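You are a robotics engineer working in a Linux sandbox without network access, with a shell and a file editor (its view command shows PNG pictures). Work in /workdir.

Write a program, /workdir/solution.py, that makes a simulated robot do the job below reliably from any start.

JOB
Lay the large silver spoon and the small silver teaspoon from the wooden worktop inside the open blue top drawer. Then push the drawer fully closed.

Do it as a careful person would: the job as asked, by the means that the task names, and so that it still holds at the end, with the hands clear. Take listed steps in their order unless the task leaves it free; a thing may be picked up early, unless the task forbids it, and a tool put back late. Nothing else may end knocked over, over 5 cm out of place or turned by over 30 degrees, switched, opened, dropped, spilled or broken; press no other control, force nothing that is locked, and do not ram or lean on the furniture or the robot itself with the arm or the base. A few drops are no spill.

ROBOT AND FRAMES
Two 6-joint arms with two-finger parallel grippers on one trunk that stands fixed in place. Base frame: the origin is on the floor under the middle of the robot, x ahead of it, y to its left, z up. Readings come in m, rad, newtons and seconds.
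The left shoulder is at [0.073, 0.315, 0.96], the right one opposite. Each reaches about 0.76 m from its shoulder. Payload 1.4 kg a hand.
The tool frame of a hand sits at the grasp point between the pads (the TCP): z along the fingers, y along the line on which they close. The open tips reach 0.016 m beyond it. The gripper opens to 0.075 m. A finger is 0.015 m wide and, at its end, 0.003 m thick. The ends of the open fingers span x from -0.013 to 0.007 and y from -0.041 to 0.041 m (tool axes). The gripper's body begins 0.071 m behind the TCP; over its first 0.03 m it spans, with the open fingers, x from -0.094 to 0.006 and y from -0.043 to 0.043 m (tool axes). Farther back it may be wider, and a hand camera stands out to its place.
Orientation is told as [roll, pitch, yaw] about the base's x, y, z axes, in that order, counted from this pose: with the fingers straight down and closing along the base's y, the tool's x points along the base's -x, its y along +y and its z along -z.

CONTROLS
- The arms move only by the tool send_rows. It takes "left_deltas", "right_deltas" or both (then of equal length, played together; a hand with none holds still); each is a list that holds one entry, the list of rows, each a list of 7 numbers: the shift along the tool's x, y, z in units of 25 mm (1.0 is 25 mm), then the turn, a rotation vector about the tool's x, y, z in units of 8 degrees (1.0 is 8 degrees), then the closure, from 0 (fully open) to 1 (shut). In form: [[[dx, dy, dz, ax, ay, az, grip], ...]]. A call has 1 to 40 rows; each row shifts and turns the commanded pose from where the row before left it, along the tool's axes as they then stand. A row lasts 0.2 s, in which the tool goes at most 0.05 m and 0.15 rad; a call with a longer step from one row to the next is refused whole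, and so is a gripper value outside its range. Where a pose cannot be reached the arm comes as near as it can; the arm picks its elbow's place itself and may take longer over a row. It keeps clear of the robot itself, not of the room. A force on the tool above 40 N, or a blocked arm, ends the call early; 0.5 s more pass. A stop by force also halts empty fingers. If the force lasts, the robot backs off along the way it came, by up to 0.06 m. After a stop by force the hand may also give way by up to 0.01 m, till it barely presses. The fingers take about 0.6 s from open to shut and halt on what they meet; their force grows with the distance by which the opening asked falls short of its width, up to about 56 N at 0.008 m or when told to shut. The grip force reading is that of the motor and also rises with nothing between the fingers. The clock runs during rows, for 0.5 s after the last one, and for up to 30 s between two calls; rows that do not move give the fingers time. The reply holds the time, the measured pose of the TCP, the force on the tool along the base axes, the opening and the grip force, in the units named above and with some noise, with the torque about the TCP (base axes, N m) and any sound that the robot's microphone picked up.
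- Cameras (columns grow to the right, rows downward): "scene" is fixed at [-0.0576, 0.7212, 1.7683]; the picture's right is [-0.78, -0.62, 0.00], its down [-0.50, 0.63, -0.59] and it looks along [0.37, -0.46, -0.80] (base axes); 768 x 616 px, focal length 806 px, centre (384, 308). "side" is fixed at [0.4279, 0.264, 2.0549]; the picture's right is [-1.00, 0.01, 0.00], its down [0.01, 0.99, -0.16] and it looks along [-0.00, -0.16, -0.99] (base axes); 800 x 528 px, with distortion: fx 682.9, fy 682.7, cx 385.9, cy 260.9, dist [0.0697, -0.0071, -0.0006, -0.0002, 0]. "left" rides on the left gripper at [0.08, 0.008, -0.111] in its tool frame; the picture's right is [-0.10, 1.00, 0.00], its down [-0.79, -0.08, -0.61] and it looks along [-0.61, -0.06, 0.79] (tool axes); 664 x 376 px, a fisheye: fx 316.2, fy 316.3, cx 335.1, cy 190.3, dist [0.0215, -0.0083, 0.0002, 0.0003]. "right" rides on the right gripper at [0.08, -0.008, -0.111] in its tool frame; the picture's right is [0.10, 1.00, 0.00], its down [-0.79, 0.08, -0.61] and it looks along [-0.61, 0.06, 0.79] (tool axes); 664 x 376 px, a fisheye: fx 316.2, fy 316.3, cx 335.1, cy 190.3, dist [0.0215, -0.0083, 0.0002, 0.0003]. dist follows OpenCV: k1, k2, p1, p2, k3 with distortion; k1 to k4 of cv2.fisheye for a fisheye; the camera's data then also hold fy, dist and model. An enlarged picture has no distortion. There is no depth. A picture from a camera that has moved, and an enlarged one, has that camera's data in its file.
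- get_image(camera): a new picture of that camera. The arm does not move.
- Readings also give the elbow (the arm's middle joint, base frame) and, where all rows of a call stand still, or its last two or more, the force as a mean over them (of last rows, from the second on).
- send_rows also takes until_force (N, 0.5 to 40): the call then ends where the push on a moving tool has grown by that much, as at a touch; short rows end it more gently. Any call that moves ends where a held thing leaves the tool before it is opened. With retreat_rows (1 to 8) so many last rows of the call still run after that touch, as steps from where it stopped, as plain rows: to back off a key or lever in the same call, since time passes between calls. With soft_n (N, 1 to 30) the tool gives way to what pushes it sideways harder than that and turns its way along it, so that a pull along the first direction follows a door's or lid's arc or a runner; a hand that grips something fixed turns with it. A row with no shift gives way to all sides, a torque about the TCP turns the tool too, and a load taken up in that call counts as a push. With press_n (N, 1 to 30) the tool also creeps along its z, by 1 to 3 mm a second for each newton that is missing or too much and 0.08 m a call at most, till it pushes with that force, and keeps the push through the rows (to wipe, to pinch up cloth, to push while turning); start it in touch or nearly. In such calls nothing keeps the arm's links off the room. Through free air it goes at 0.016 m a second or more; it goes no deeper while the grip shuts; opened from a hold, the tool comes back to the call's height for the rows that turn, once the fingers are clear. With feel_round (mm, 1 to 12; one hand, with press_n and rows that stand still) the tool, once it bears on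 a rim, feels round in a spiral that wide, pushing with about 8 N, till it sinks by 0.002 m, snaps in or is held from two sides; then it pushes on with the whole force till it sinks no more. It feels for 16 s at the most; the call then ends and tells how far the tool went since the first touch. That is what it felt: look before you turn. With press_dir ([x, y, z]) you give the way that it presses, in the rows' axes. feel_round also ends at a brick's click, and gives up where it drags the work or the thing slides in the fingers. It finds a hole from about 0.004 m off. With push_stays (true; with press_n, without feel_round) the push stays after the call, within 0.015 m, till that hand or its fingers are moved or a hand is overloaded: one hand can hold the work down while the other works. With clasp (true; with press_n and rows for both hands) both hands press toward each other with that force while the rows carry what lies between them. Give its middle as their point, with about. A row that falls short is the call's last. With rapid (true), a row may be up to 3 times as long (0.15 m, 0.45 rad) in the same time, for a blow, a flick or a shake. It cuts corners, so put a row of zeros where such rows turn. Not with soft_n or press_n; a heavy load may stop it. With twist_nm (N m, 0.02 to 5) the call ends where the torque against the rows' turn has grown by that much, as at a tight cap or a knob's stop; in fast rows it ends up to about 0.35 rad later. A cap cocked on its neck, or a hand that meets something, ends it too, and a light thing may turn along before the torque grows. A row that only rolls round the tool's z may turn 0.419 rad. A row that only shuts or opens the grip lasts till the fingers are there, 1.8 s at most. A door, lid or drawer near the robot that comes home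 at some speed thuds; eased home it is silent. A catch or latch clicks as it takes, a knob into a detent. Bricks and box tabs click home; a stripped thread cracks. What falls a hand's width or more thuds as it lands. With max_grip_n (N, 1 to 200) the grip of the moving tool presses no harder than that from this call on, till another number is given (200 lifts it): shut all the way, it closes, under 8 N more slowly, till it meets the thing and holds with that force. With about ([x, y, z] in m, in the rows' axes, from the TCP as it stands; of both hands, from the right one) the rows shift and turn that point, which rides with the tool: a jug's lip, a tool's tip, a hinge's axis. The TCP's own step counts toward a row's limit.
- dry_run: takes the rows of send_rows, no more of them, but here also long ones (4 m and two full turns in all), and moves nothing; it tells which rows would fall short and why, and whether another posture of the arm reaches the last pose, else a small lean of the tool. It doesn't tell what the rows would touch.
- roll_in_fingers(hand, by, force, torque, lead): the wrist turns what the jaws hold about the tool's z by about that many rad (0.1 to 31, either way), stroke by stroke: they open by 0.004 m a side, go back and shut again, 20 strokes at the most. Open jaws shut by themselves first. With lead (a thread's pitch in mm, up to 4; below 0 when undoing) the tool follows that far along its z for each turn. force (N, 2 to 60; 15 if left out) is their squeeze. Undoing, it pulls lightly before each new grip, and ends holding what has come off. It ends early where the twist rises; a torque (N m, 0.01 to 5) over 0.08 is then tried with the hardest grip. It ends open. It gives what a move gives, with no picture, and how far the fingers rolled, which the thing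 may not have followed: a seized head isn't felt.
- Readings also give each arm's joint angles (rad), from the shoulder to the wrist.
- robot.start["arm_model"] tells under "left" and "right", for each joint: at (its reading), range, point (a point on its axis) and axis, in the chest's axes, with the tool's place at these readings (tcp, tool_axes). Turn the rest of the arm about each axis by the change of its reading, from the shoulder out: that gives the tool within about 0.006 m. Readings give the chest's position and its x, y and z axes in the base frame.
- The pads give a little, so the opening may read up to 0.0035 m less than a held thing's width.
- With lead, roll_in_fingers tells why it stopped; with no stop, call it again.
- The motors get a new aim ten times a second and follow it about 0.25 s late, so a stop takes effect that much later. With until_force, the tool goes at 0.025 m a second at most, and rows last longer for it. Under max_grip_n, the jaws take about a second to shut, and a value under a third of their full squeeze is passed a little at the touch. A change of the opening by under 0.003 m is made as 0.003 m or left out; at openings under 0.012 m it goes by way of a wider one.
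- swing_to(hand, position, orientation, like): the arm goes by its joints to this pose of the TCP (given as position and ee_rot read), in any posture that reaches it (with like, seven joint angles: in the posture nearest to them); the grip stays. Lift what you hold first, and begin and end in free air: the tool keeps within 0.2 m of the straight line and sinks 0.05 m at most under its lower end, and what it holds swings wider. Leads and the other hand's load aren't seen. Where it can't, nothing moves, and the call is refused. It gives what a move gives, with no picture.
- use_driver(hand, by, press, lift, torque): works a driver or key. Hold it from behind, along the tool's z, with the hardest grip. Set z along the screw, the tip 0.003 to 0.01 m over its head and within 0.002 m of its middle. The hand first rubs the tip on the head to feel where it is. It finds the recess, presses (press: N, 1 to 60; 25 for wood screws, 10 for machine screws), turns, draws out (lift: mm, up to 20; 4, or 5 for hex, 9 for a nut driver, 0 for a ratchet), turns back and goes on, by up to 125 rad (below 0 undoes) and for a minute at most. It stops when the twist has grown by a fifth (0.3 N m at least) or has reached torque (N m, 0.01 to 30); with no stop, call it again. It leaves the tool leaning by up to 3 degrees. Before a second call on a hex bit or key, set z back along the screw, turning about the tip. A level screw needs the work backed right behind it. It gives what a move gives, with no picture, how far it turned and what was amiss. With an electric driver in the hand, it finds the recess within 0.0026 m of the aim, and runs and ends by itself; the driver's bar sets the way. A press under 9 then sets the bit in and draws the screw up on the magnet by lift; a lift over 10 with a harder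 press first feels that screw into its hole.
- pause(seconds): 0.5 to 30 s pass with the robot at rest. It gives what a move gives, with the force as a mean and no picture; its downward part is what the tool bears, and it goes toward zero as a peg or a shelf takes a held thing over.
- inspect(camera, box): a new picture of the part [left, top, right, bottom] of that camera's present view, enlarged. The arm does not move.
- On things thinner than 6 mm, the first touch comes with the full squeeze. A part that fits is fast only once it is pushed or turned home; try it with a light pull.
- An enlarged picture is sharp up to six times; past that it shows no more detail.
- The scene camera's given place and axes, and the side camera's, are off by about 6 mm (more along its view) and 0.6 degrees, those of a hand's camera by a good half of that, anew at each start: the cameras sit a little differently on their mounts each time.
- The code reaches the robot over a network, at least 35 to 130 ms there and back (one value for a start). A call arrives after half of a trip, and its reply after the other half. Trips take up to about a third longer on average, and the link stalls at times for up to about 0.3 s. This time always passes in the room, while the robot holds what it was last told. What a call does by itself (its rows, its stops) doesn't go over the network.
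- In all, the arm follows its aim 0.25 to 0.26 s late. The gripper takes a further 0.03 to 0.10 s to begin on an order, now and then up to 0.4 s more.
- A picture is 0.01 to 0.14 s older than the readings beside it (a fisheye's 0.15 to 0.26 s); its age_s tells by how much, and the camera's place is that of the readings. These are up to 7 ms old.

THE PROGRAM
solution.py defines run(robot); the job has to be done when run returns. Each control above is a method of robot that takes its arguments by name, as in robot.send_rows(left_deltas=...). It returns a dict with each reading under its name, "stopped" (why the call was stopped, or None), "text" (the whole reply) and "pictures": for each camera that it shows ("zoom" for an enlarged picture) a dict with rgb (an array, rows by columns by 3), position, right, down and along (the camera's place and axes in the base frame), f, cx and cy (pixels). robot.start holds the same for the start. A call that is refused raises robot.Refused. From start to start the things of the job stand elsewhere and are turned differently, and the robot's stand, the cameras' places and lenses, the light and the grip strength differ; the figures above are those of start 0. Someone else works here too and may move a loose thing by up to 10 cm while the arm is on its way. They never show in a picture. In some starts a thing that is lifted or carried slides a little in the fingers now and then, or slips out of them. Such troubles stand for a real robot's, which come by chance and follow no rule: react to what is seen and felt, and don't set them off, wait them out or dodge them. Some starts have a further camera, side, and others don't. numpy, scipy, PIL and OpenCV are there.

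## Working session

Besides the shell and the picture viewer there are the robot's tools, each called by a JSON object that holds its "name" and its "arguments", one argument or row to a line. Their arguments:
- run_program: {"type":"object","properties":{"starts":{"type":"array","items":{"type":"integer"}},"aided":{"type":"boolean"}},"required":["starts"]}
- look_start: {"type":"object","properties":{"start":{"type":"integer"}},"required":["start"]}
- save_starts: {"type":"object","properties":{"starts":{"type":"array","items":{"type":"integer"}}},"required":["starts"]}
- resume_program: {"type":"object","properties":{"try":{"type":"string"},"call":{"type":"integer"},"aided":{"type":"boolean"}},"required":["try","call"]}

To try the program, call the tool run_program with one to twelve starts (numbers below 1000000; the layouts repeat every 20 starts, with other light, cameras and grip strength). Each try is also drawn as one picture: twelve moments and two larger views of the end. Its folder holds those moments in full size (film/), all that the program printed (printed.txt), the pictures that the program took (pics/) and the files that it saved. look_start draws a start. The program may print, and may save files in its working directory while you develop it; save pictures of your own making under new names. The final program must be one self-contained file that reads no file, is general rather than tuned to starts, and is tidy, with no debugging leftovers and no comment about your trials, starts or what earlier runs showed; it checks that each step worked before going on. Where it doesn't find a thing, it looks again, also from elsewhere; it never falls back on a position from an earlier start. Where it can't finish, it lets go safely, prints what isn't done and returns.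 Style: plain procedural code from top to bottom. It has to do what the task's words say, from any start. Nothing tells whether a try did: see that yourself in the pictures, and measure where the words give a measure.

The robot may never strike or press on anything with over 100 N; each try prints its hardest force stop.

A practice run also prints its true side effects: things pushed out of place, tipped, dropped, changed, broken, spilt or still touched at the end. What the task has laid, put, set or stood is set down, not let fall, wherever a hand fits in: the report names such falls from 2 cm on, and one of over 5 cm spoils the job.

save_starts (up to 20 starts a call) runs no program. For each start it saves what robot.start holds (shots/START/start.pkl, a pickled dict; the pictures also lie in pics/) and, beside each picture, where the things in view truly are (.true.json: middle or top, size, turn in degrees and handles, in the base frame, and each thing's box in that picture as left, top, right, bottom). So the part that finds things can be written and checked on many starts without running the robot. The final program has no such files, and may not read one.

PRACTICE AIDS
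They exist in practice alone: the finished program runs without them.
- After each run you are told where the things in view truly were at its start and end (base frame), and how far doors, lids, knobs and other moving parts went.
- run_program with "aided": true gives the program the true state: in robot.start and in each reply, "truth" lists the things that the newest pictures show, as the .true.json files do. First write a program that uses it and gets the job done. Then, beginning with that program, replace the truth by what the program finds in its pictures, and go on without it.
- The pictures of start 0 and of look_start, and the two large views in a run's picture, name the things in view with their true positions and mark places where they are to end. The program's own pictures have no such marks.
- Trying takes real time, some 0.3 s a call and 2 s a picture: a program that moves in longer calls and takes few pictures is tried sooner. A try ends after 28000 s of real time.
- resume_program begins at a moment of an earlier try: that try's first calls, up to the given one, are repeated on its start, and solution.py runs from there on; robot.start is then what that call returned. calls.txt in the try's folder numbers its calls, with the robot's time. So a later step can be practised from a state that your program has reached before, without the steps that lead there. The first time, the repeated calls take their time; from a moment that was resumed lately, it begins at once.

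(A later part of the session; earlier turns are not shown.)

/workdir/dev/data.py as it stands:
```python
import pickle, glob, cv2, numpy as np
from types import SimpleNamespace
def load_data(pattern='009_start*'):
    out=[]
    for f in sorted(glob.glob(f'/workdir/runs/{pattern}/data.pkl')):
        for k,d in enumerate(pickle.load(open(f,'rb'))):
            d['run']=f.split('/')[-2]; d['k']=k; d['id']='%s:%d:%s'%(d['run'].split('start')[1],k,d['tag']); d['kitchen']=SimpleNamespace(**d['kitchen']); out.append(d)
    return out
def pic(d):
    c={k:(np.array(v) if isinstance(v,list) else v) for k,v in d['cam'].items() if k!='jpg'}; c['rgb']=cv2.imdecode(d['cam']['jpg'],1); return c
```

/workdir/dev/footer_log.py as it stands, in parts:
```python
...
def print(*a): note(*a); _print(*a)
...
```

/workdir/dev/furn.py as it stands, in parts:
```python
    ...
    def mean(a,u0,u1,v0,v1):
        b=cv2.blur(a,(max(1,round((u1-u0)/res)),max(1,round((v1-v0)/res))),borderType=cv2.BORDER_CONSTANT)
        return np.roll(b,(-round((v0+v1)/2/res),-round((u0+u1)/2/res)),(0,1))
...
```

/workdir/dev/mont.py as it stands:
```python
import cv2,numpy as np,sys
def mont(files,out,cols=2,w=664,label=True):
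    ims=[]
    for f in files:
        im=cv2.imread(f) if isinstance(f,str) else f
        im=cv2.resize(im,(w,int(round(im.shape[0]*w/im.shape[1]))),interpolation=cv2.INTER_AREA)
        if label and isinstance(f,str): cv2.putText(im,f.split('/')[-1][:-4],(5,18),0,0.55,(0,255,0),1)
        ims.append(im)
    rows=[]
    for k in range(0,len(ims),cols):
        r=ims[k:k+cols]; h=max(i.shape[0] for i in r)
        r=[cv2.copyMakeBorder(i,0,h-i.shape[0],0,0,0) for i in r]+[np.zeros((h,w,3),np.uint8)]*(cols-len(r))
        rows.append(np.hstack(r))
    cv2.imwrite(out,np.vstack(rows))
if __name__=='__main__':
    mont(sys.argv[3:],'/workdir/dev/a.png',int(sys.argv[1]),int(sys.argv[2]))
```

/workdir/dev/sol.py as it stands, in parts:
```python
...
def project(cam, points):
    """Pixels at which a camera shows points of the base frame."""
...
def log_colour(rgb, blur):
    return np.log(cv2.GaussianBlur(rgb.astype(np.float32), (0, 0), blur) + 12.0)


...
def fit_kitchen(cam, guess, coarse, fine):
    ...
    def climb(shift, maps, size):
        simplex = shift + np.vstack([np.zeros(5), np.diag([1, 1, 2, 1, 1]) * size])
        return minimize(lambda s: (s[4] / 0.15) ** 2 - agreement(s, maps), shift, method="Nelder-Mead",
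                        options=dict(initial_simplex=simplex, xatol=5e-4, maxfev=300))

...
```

View /workdir/dev/b.png

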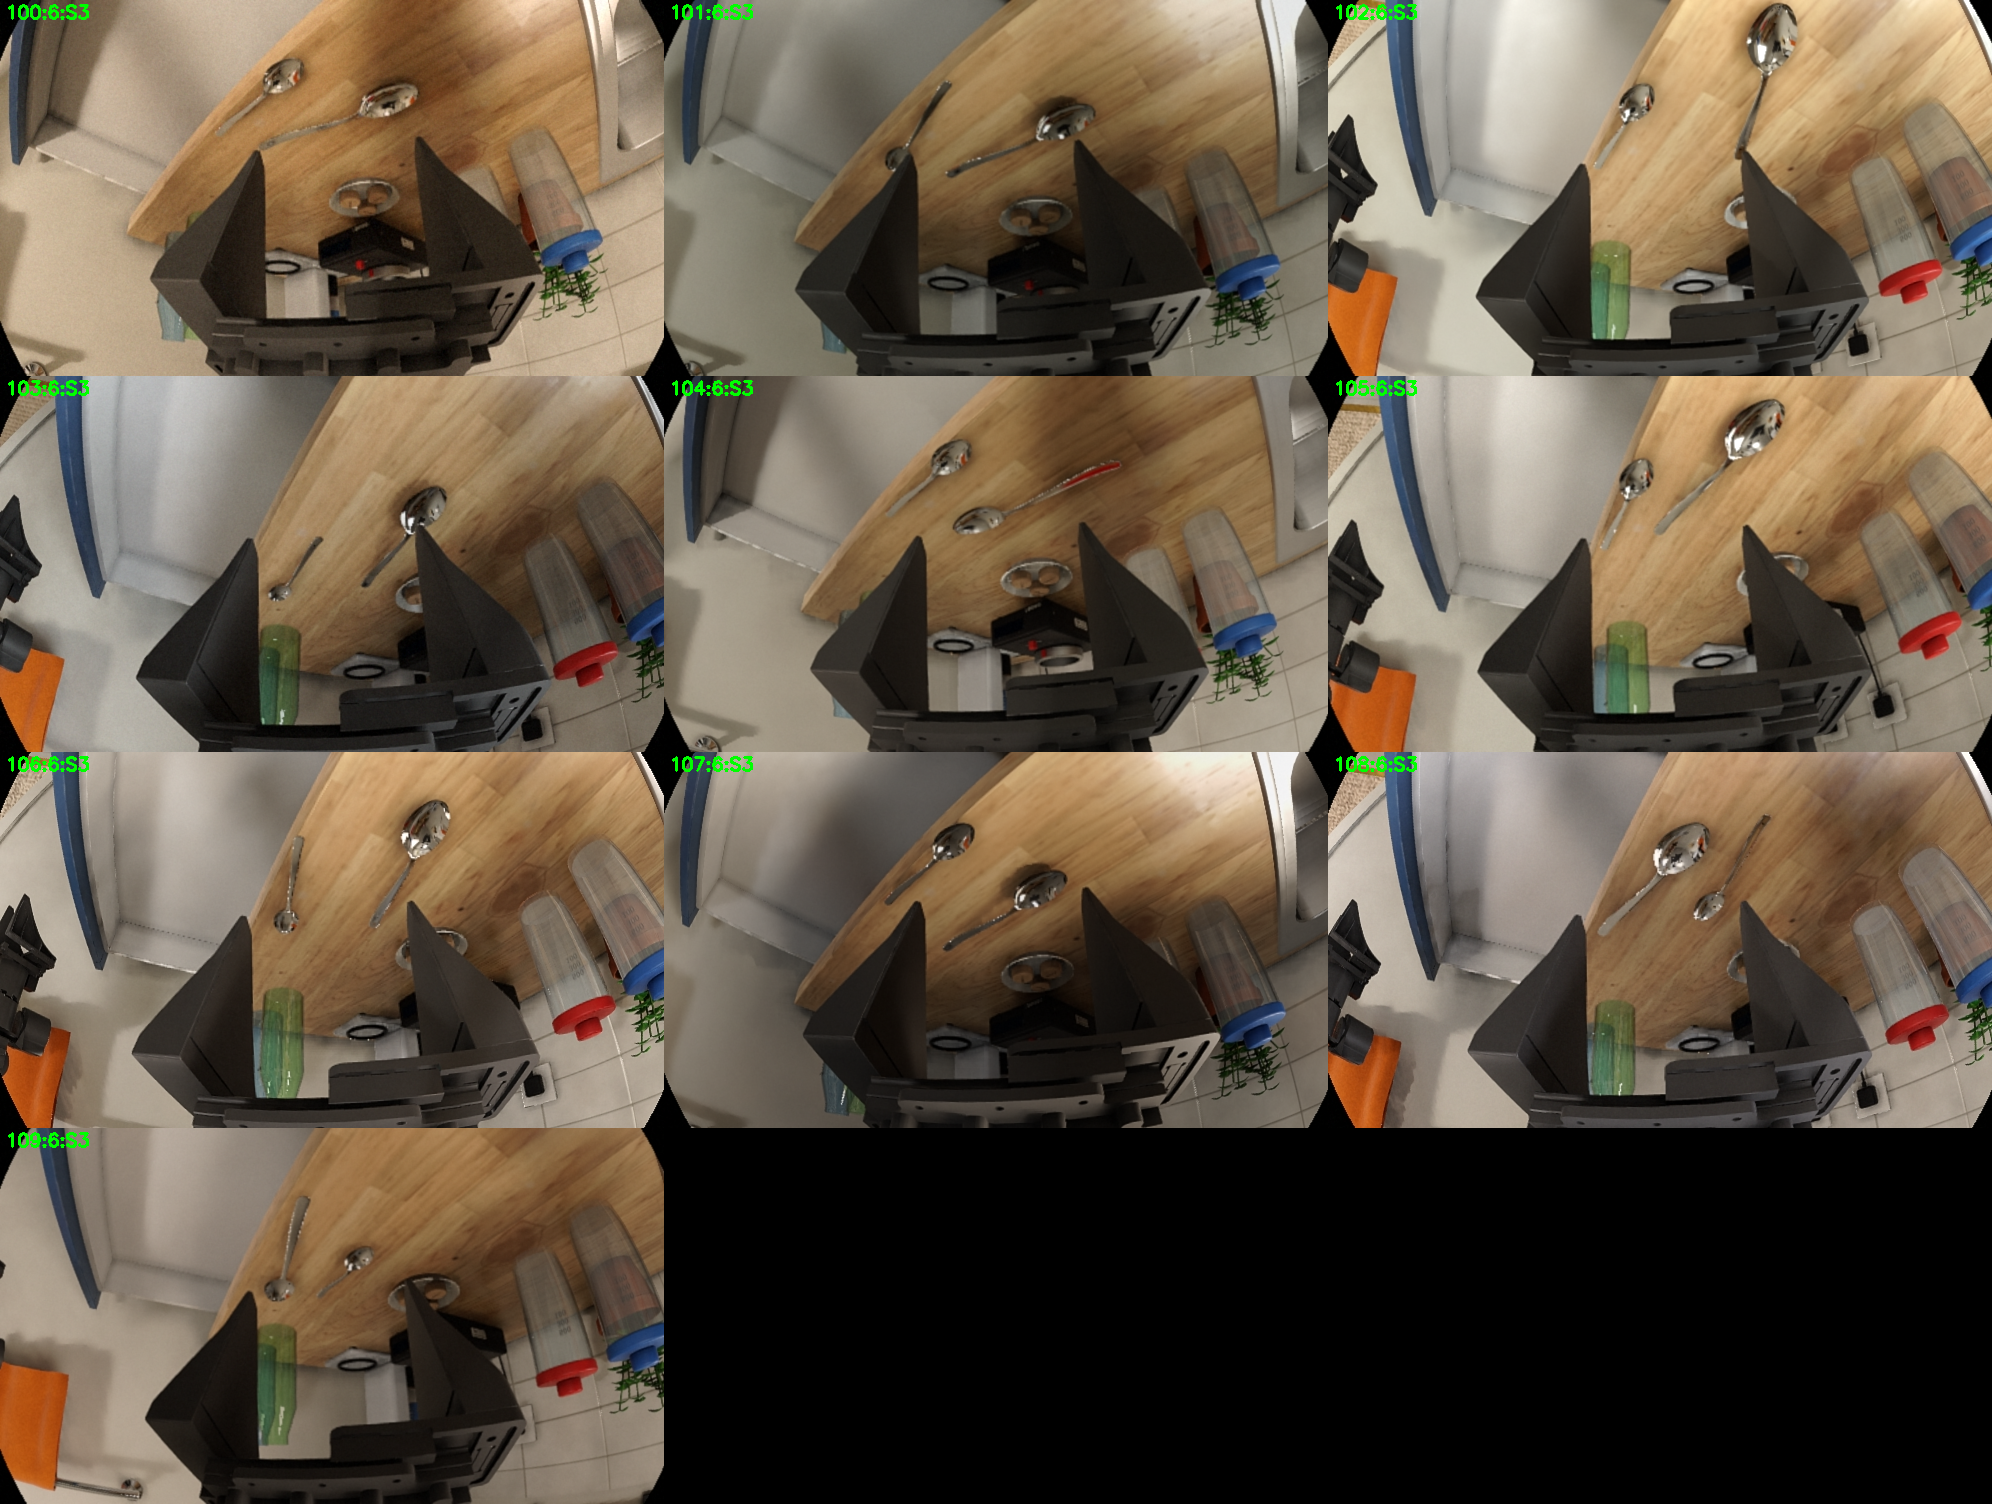

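View /workdir/dev/a.png

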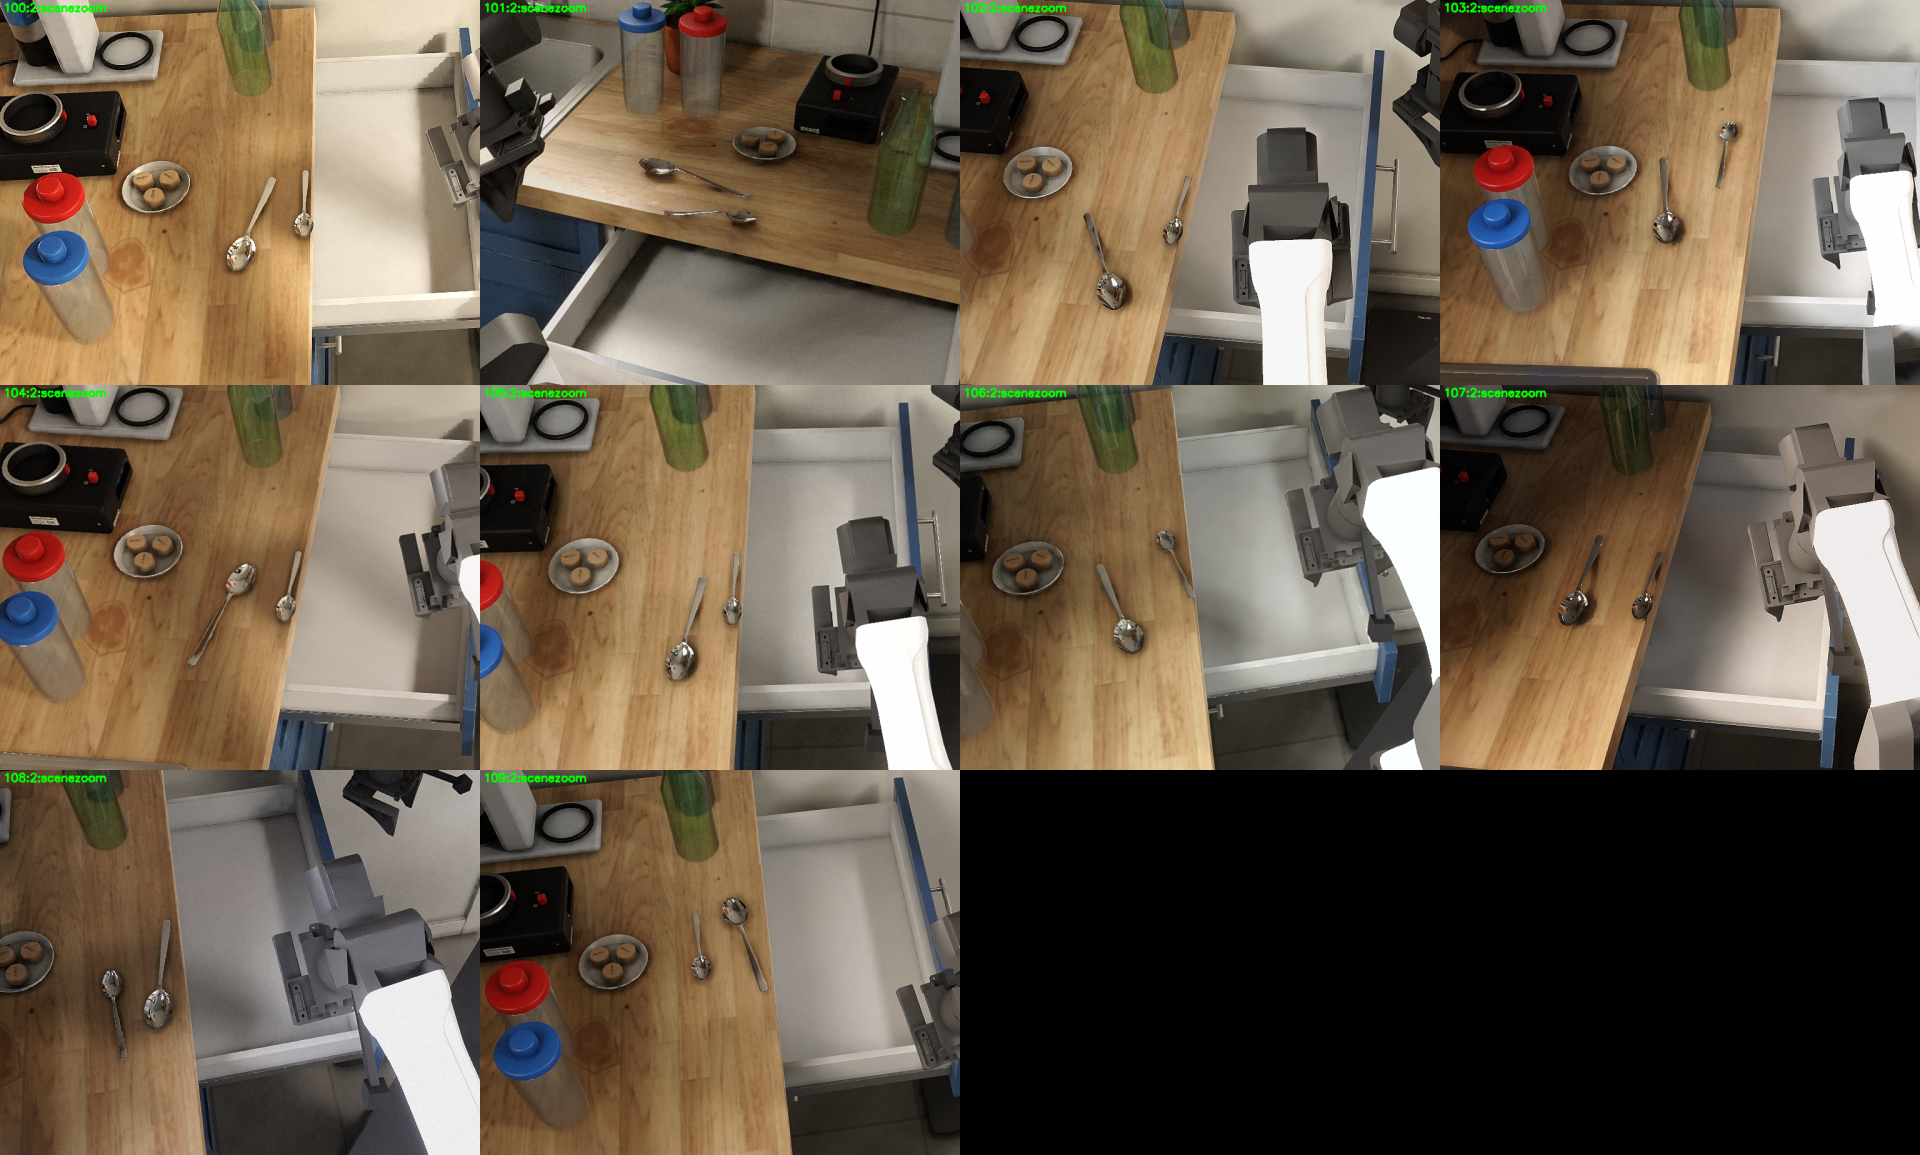

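```bash
cd /workdir/dev; cat parts/*.py > sol.py; cat > t_tip.py <<'E'
from sol import *
from data import *
from mont import mont
D=load_data(); ims=[]
for d in D:
    if d['tag']=='S1' and len(ims)<6:
        c=pic(d); p,R=d['pose']; im=cv2.resize(c['rgb'][100:300,200:480,::-1],None,fx=3,fy=3,interpolation=cv2.INTER_CUBIC)
        im=(255*(im/255.)**0.6).astype(np.uint8)
        for s in(-1,1):
            for z in (0.016,0,-0.02,-0.04):
                q=project(c,p+R@np.array([0.006,s*d['opening']/2,z])); cv2.circle(im,tuple(np.int32((q+0.5-[200,100])*3)),3,(0,0,255),-1)
        print(d['id'],(c['position']-p)@R,c['f'],c['cx'],c['cy'],d['opening'])
        ims.append(im)
mont(ims,'a.png',3,660)
E
python3 t_tip.py
```

```text
100:0:S1 [ 0.08133714  0.00739771 -0.110783  ] 316.2 335.1 190.3 0.0749
101:0:S1 [ 0.08153083  0.00756494 -0.11096245] 316.2 335.1 190.3 0.075
102:0:S1 [ 0.08131428  0.0072819  -0.11108038] 316.2 335.1 190.3 0.0749
103:0:S1 [ 0.08149115  0.0076339  -0.11107752] 316.2 335.1 190.3 0.0751
104:0:S1 [ 0.08131891  0.00760318 -0.11112015] 316.2 335.1 190.3 0.0752
105:0:S1 [ 0.08153203  0.00706876 -0.11106021] 316.2 335.1 190.3 0.0749
```

View /workdir/dev/a.png

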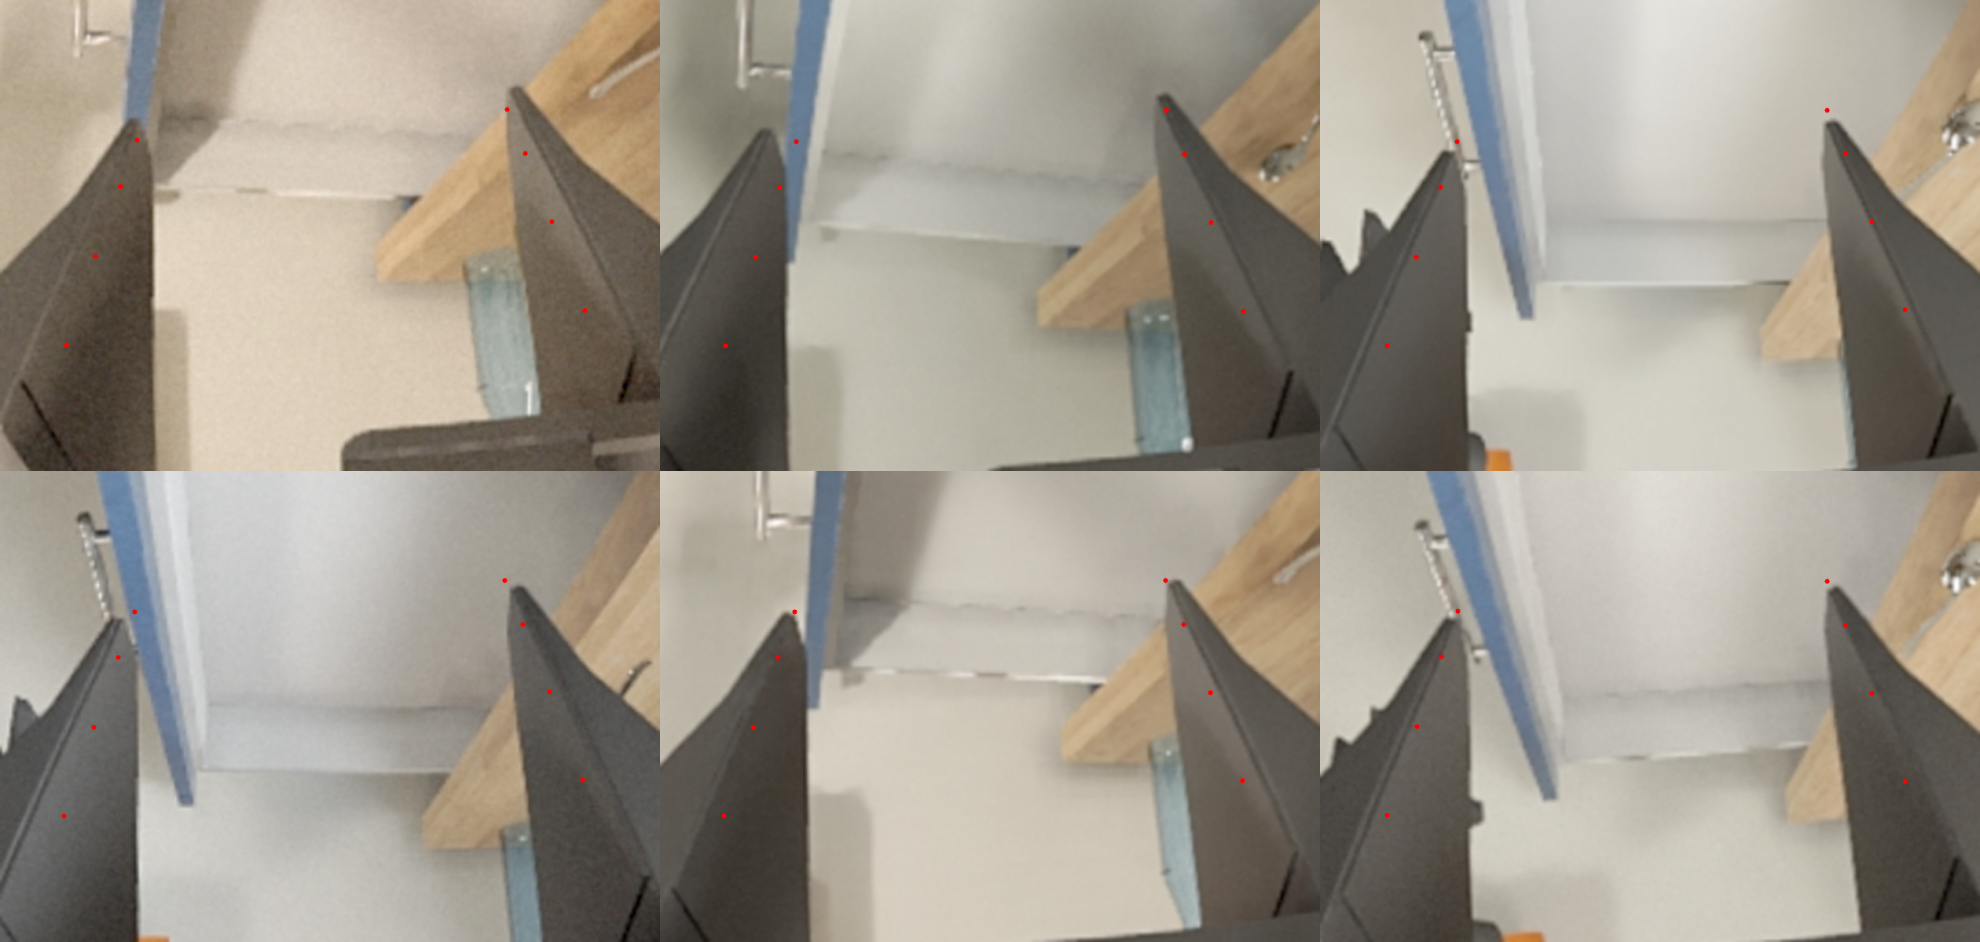

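```bash
cd /workdir/dev; cat > t_mount.py <<'E'
from sol import *
from data import *
from mont import mont
np.set_printoptions(precision=4,suppress=True,linewidth=200)
D=[d for d in load_data() if d['cam'].get('model')=='fisheye']
FINGER=np.array([[-0.05,0,-0.045],[-0.010,0,0.014],[0.004,0,0.017],[0.006,0.003,0.016],[0.006,0.009,-0.018],[0.006,0.02,-0.045]])
def outline(F,opening,n=8):
    t=(np.arange(n)+.5)/n
    P=(F[:-1,None]+t[:,None]*(F[1:]-F[:-1])[:,None]).reshape(-1,3); T=np.repeat(F[1:]-F[:-1],n,0); T=T/np.linalg.norm(T,axis=1)[:,None]
    return [((P+[0,opening/2,0])*[1,s,1],T*[1,s,1],s) for s in(-1,1)]
def score(c,lum,p,R,F,opening,sh,gap=1.2):
    tot=0
    for P,T,s in outline(F,opening):
        a=project(c,p+(P-sh)@R.T); b=project(c,p+(P+1e-3*T-sh)@R.T)-a; n=s*b[:,::-1]*[1,-1]/np.linalg.norm(b,axis=1)[:,None]
        q=np.float32([a+gap*n,a-gap*n]); v=cv2.remap(lum,q[...,0],q[...,1],cv2.INTER_LINEAR)
        tot+=np.tanh((v[0]-v[1])/0.6).mean()/2
    return tot
runs=sorted({d['run'] for d in D}); items={r:[] for r in runs}
for d in D:
    if d['tag'] in('S1','S3','L2','L0'): c=pic(d); items[d['run']].append((c,log_colour(c['rgb'],0.8).mean(2),*d['pose'],d['opening'],d['id']))
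def fit(it,F,sh0=None):
    f=lambda sh,g=1.2:-np.mean([score(c,l,p,R,F,o,sh,g) for c,l,p,R,o,_ in it])
    if sh0 is None:
        G=[np.array([x,y,z]) for x in np.arange(-.008,.0081,.002) for y in np.arange(-.006,.0061,.002) for z in(0,)]
        sh0=min(G,key=lambda s:f(s,3))
    r=minimize(f,sh0,method='Nelder-Mead',options=dict(initial_simplex=sh0+np.vstack([np.zeros(3),0.002*np.eye(3)]),xatol=1e-4)); return r.x,-r.fun
S={r:None for r in runs}
free=[(0,0),(1,0),(1,2),(2,0),(3,1),(4,1),(4,2),(5,1)]
for k in range(4):
    for r in runs: S[r],s=fit(items[r],FINGER,S[r])
    m=np.mean(list(S.values()),0); print('mean',m,s)
    for r in runs: S[r]=S[r]-m*(0.6 if k<3 else 0)
    def g(v):
        F=FINGER.copy()
        for (i,j),x in zip(free,v): F[i,j]=x
        return -np.mean([score(c,l,p,R,F,o,S[r]) for r in runs for c,l,p,R,o,_ in items[r][:5]])
    v0=np.array([FINGER[f] for f in free]); v=minimize(g,v0,method='Nelder-Mead',options=dict(initial_simplex=v0+np.vstack([np.zeros(8),0.002*np.eye(8)]),maxfev=250)).x
    for (i,j),x in zip(free,v): FINGER[i,j]=x
print(FINGER)
for r in runs:
    print(r[-3:],S[r]*1000,[(it[-1][-2:],*np.round(fit([it],FINGER)[0]*1000,1).tolist(),round(fit([it],FINGER)[1].item(),2)) for it in items[r][:4]])
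ims=[]
for r in runs[:3]:
  for c,l,p,R,o,_ in (items[r][0],items[r][3]):
    im=cv2.resize(c['rgb'][100:300,200:480,::-1],None,fx=3,fy=3,interpolation=cv2.INTER_CUBIC); im=(255*(im/255.)**0.6).astype(np.uint8)
    for P,T,s in outline(FINGER,o):
        for q in project(c,p+(P-S[r])@R.T): cv2.circle(im,tuple(np.int32((q+0.5-[200,100])*3)),2,(0,0,255),-1)
    ims.append(im)
mont(ims,'a.png',3,660)
E
time python3 t_mount.py
```

```text
mean [-0.0024  0.0014  0.0019] 0.5899243950843811
mean [-0.0003  0.0014  0.0001] 0.6794869303703308
mean [ 0.0006  0.0015 -0.0009] 0.6463348865509033
mean [ 0.001   0.0015 -0.0013] 0.631219208240509
[[-0.0423  0.     -0.045 ]
 [-0.0118  0.      0.0032]
 [ 0.0062  0.      0.017 ]
 [ 0.006   0.0042  0.016 ]
 [ 0.006   0.0085 -0.0101]
 [ 0.006   0.0233 -0.045 ]]
100 [-0.6184 -0.6022 -6.536 ] [('S1', -0.6, -0.7, -7.0, 0.61), ('S3', -1.0, -1.8, -1.7, 0.33), ('L0', -1.5, -0.7, -5.3, 0.78), ('L2', 0.4, -1.2, -6.5, 0.72)]
101 [-2.9087  3.179   0.3699] [('S1', -3.1, 3.0, 0.1, 0.61), ('S3', -3.1, 3.3, 0.2, 0.53), ('L0', -3.1, 3.3, 0.8, 0.68), ('L2', -2.4, 3.7, 0.2, 0.67)]
102 [ 3.9555  0.877  -1.2278] [('S1', 4.1, 1.0, -2.0, 0.7), ('S3', 3.7, 1.0, -1.1, 0.59), ('L0', 3.9, 1.3, -1.4, 0.62), ('L2', 4.5, 0.9, -1.2, 0.57)]
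103 [-0.0573  1.0048  3.1324] [('S1', -0.2, 0.8, 3.7, 0.62), ('S3', 0.2, 1.2, 2.8, 0.58), ('L0', 1.0, 1.9, 0.8, 0.49), ('L2', -0.0, 1.6, 4.7, 0.63)]
104 [ 2.2845  0.1648 -2.2625] [('S1', 2.1, -0.0, -2.2, 0.68), ('S3', 1.9, 0.1, -2.1, 0.57), ('L0', 1.9, -0.0, -1.7, 0.66), ('L2', 2.1, 0.4, -0.9, 0.71)]
105 [ 3.3751  0.0115 -1.4083] [('S1', 3.2, 0.2, -1.5, 0.76), ('S3', 3.4, -0.2, -1.2, 0.67), ('L0', 2.9, -0.2, -0.6, 0.74), ('L2', 3.6, 0.3, -1.2, 0.69)]
106 [1.1255 4.5087 1.5561] [('S1', 0.8, 4.8, 2.4, 0.64), ('S3', 1.2, 4.4, 1.3, 0.52), ('L0', 0.9, 4.4, 2.0, 0.51), ('L2', 1.7, 4.9, 1.0, 0.66)]
107 [-4.5118 -1.0414 -1.9271] [('S1', -4.6, -0.7, -1.8, 0.52), ('S3', -5.0, -1.0, -1.0, 0.57), ('L0', -4.8, -1.1, -1.3, 0.56), ('L2', -4.3, -0.9, -1.9, 0.64)]
108 [ 2.1941  1.9083 -0.2322] [('S1', 1.8, 2.2, -0.2, 0.63), ('S3', 1.9, 1.9, 0.6, 0.52), ('L0', 1.7, 2.1, 0.2, 0.63), ('L2', 2.1, 2.1, 1.1, 0.68)]
109 [ 5.5219  4.9069 -4.7723] [('S1', 5.2, 4.7, -4.2, 0.73), ('S3', 0.8, 2.1, 0.2, 0.48), ('L0', 5.2, 4.6, -4.3, 0.76), ('L2', 5.9, 5.1, -5.1, 0.73)]
real	0m17.831s
user	0m15.611s
sys	0m0.336s
```

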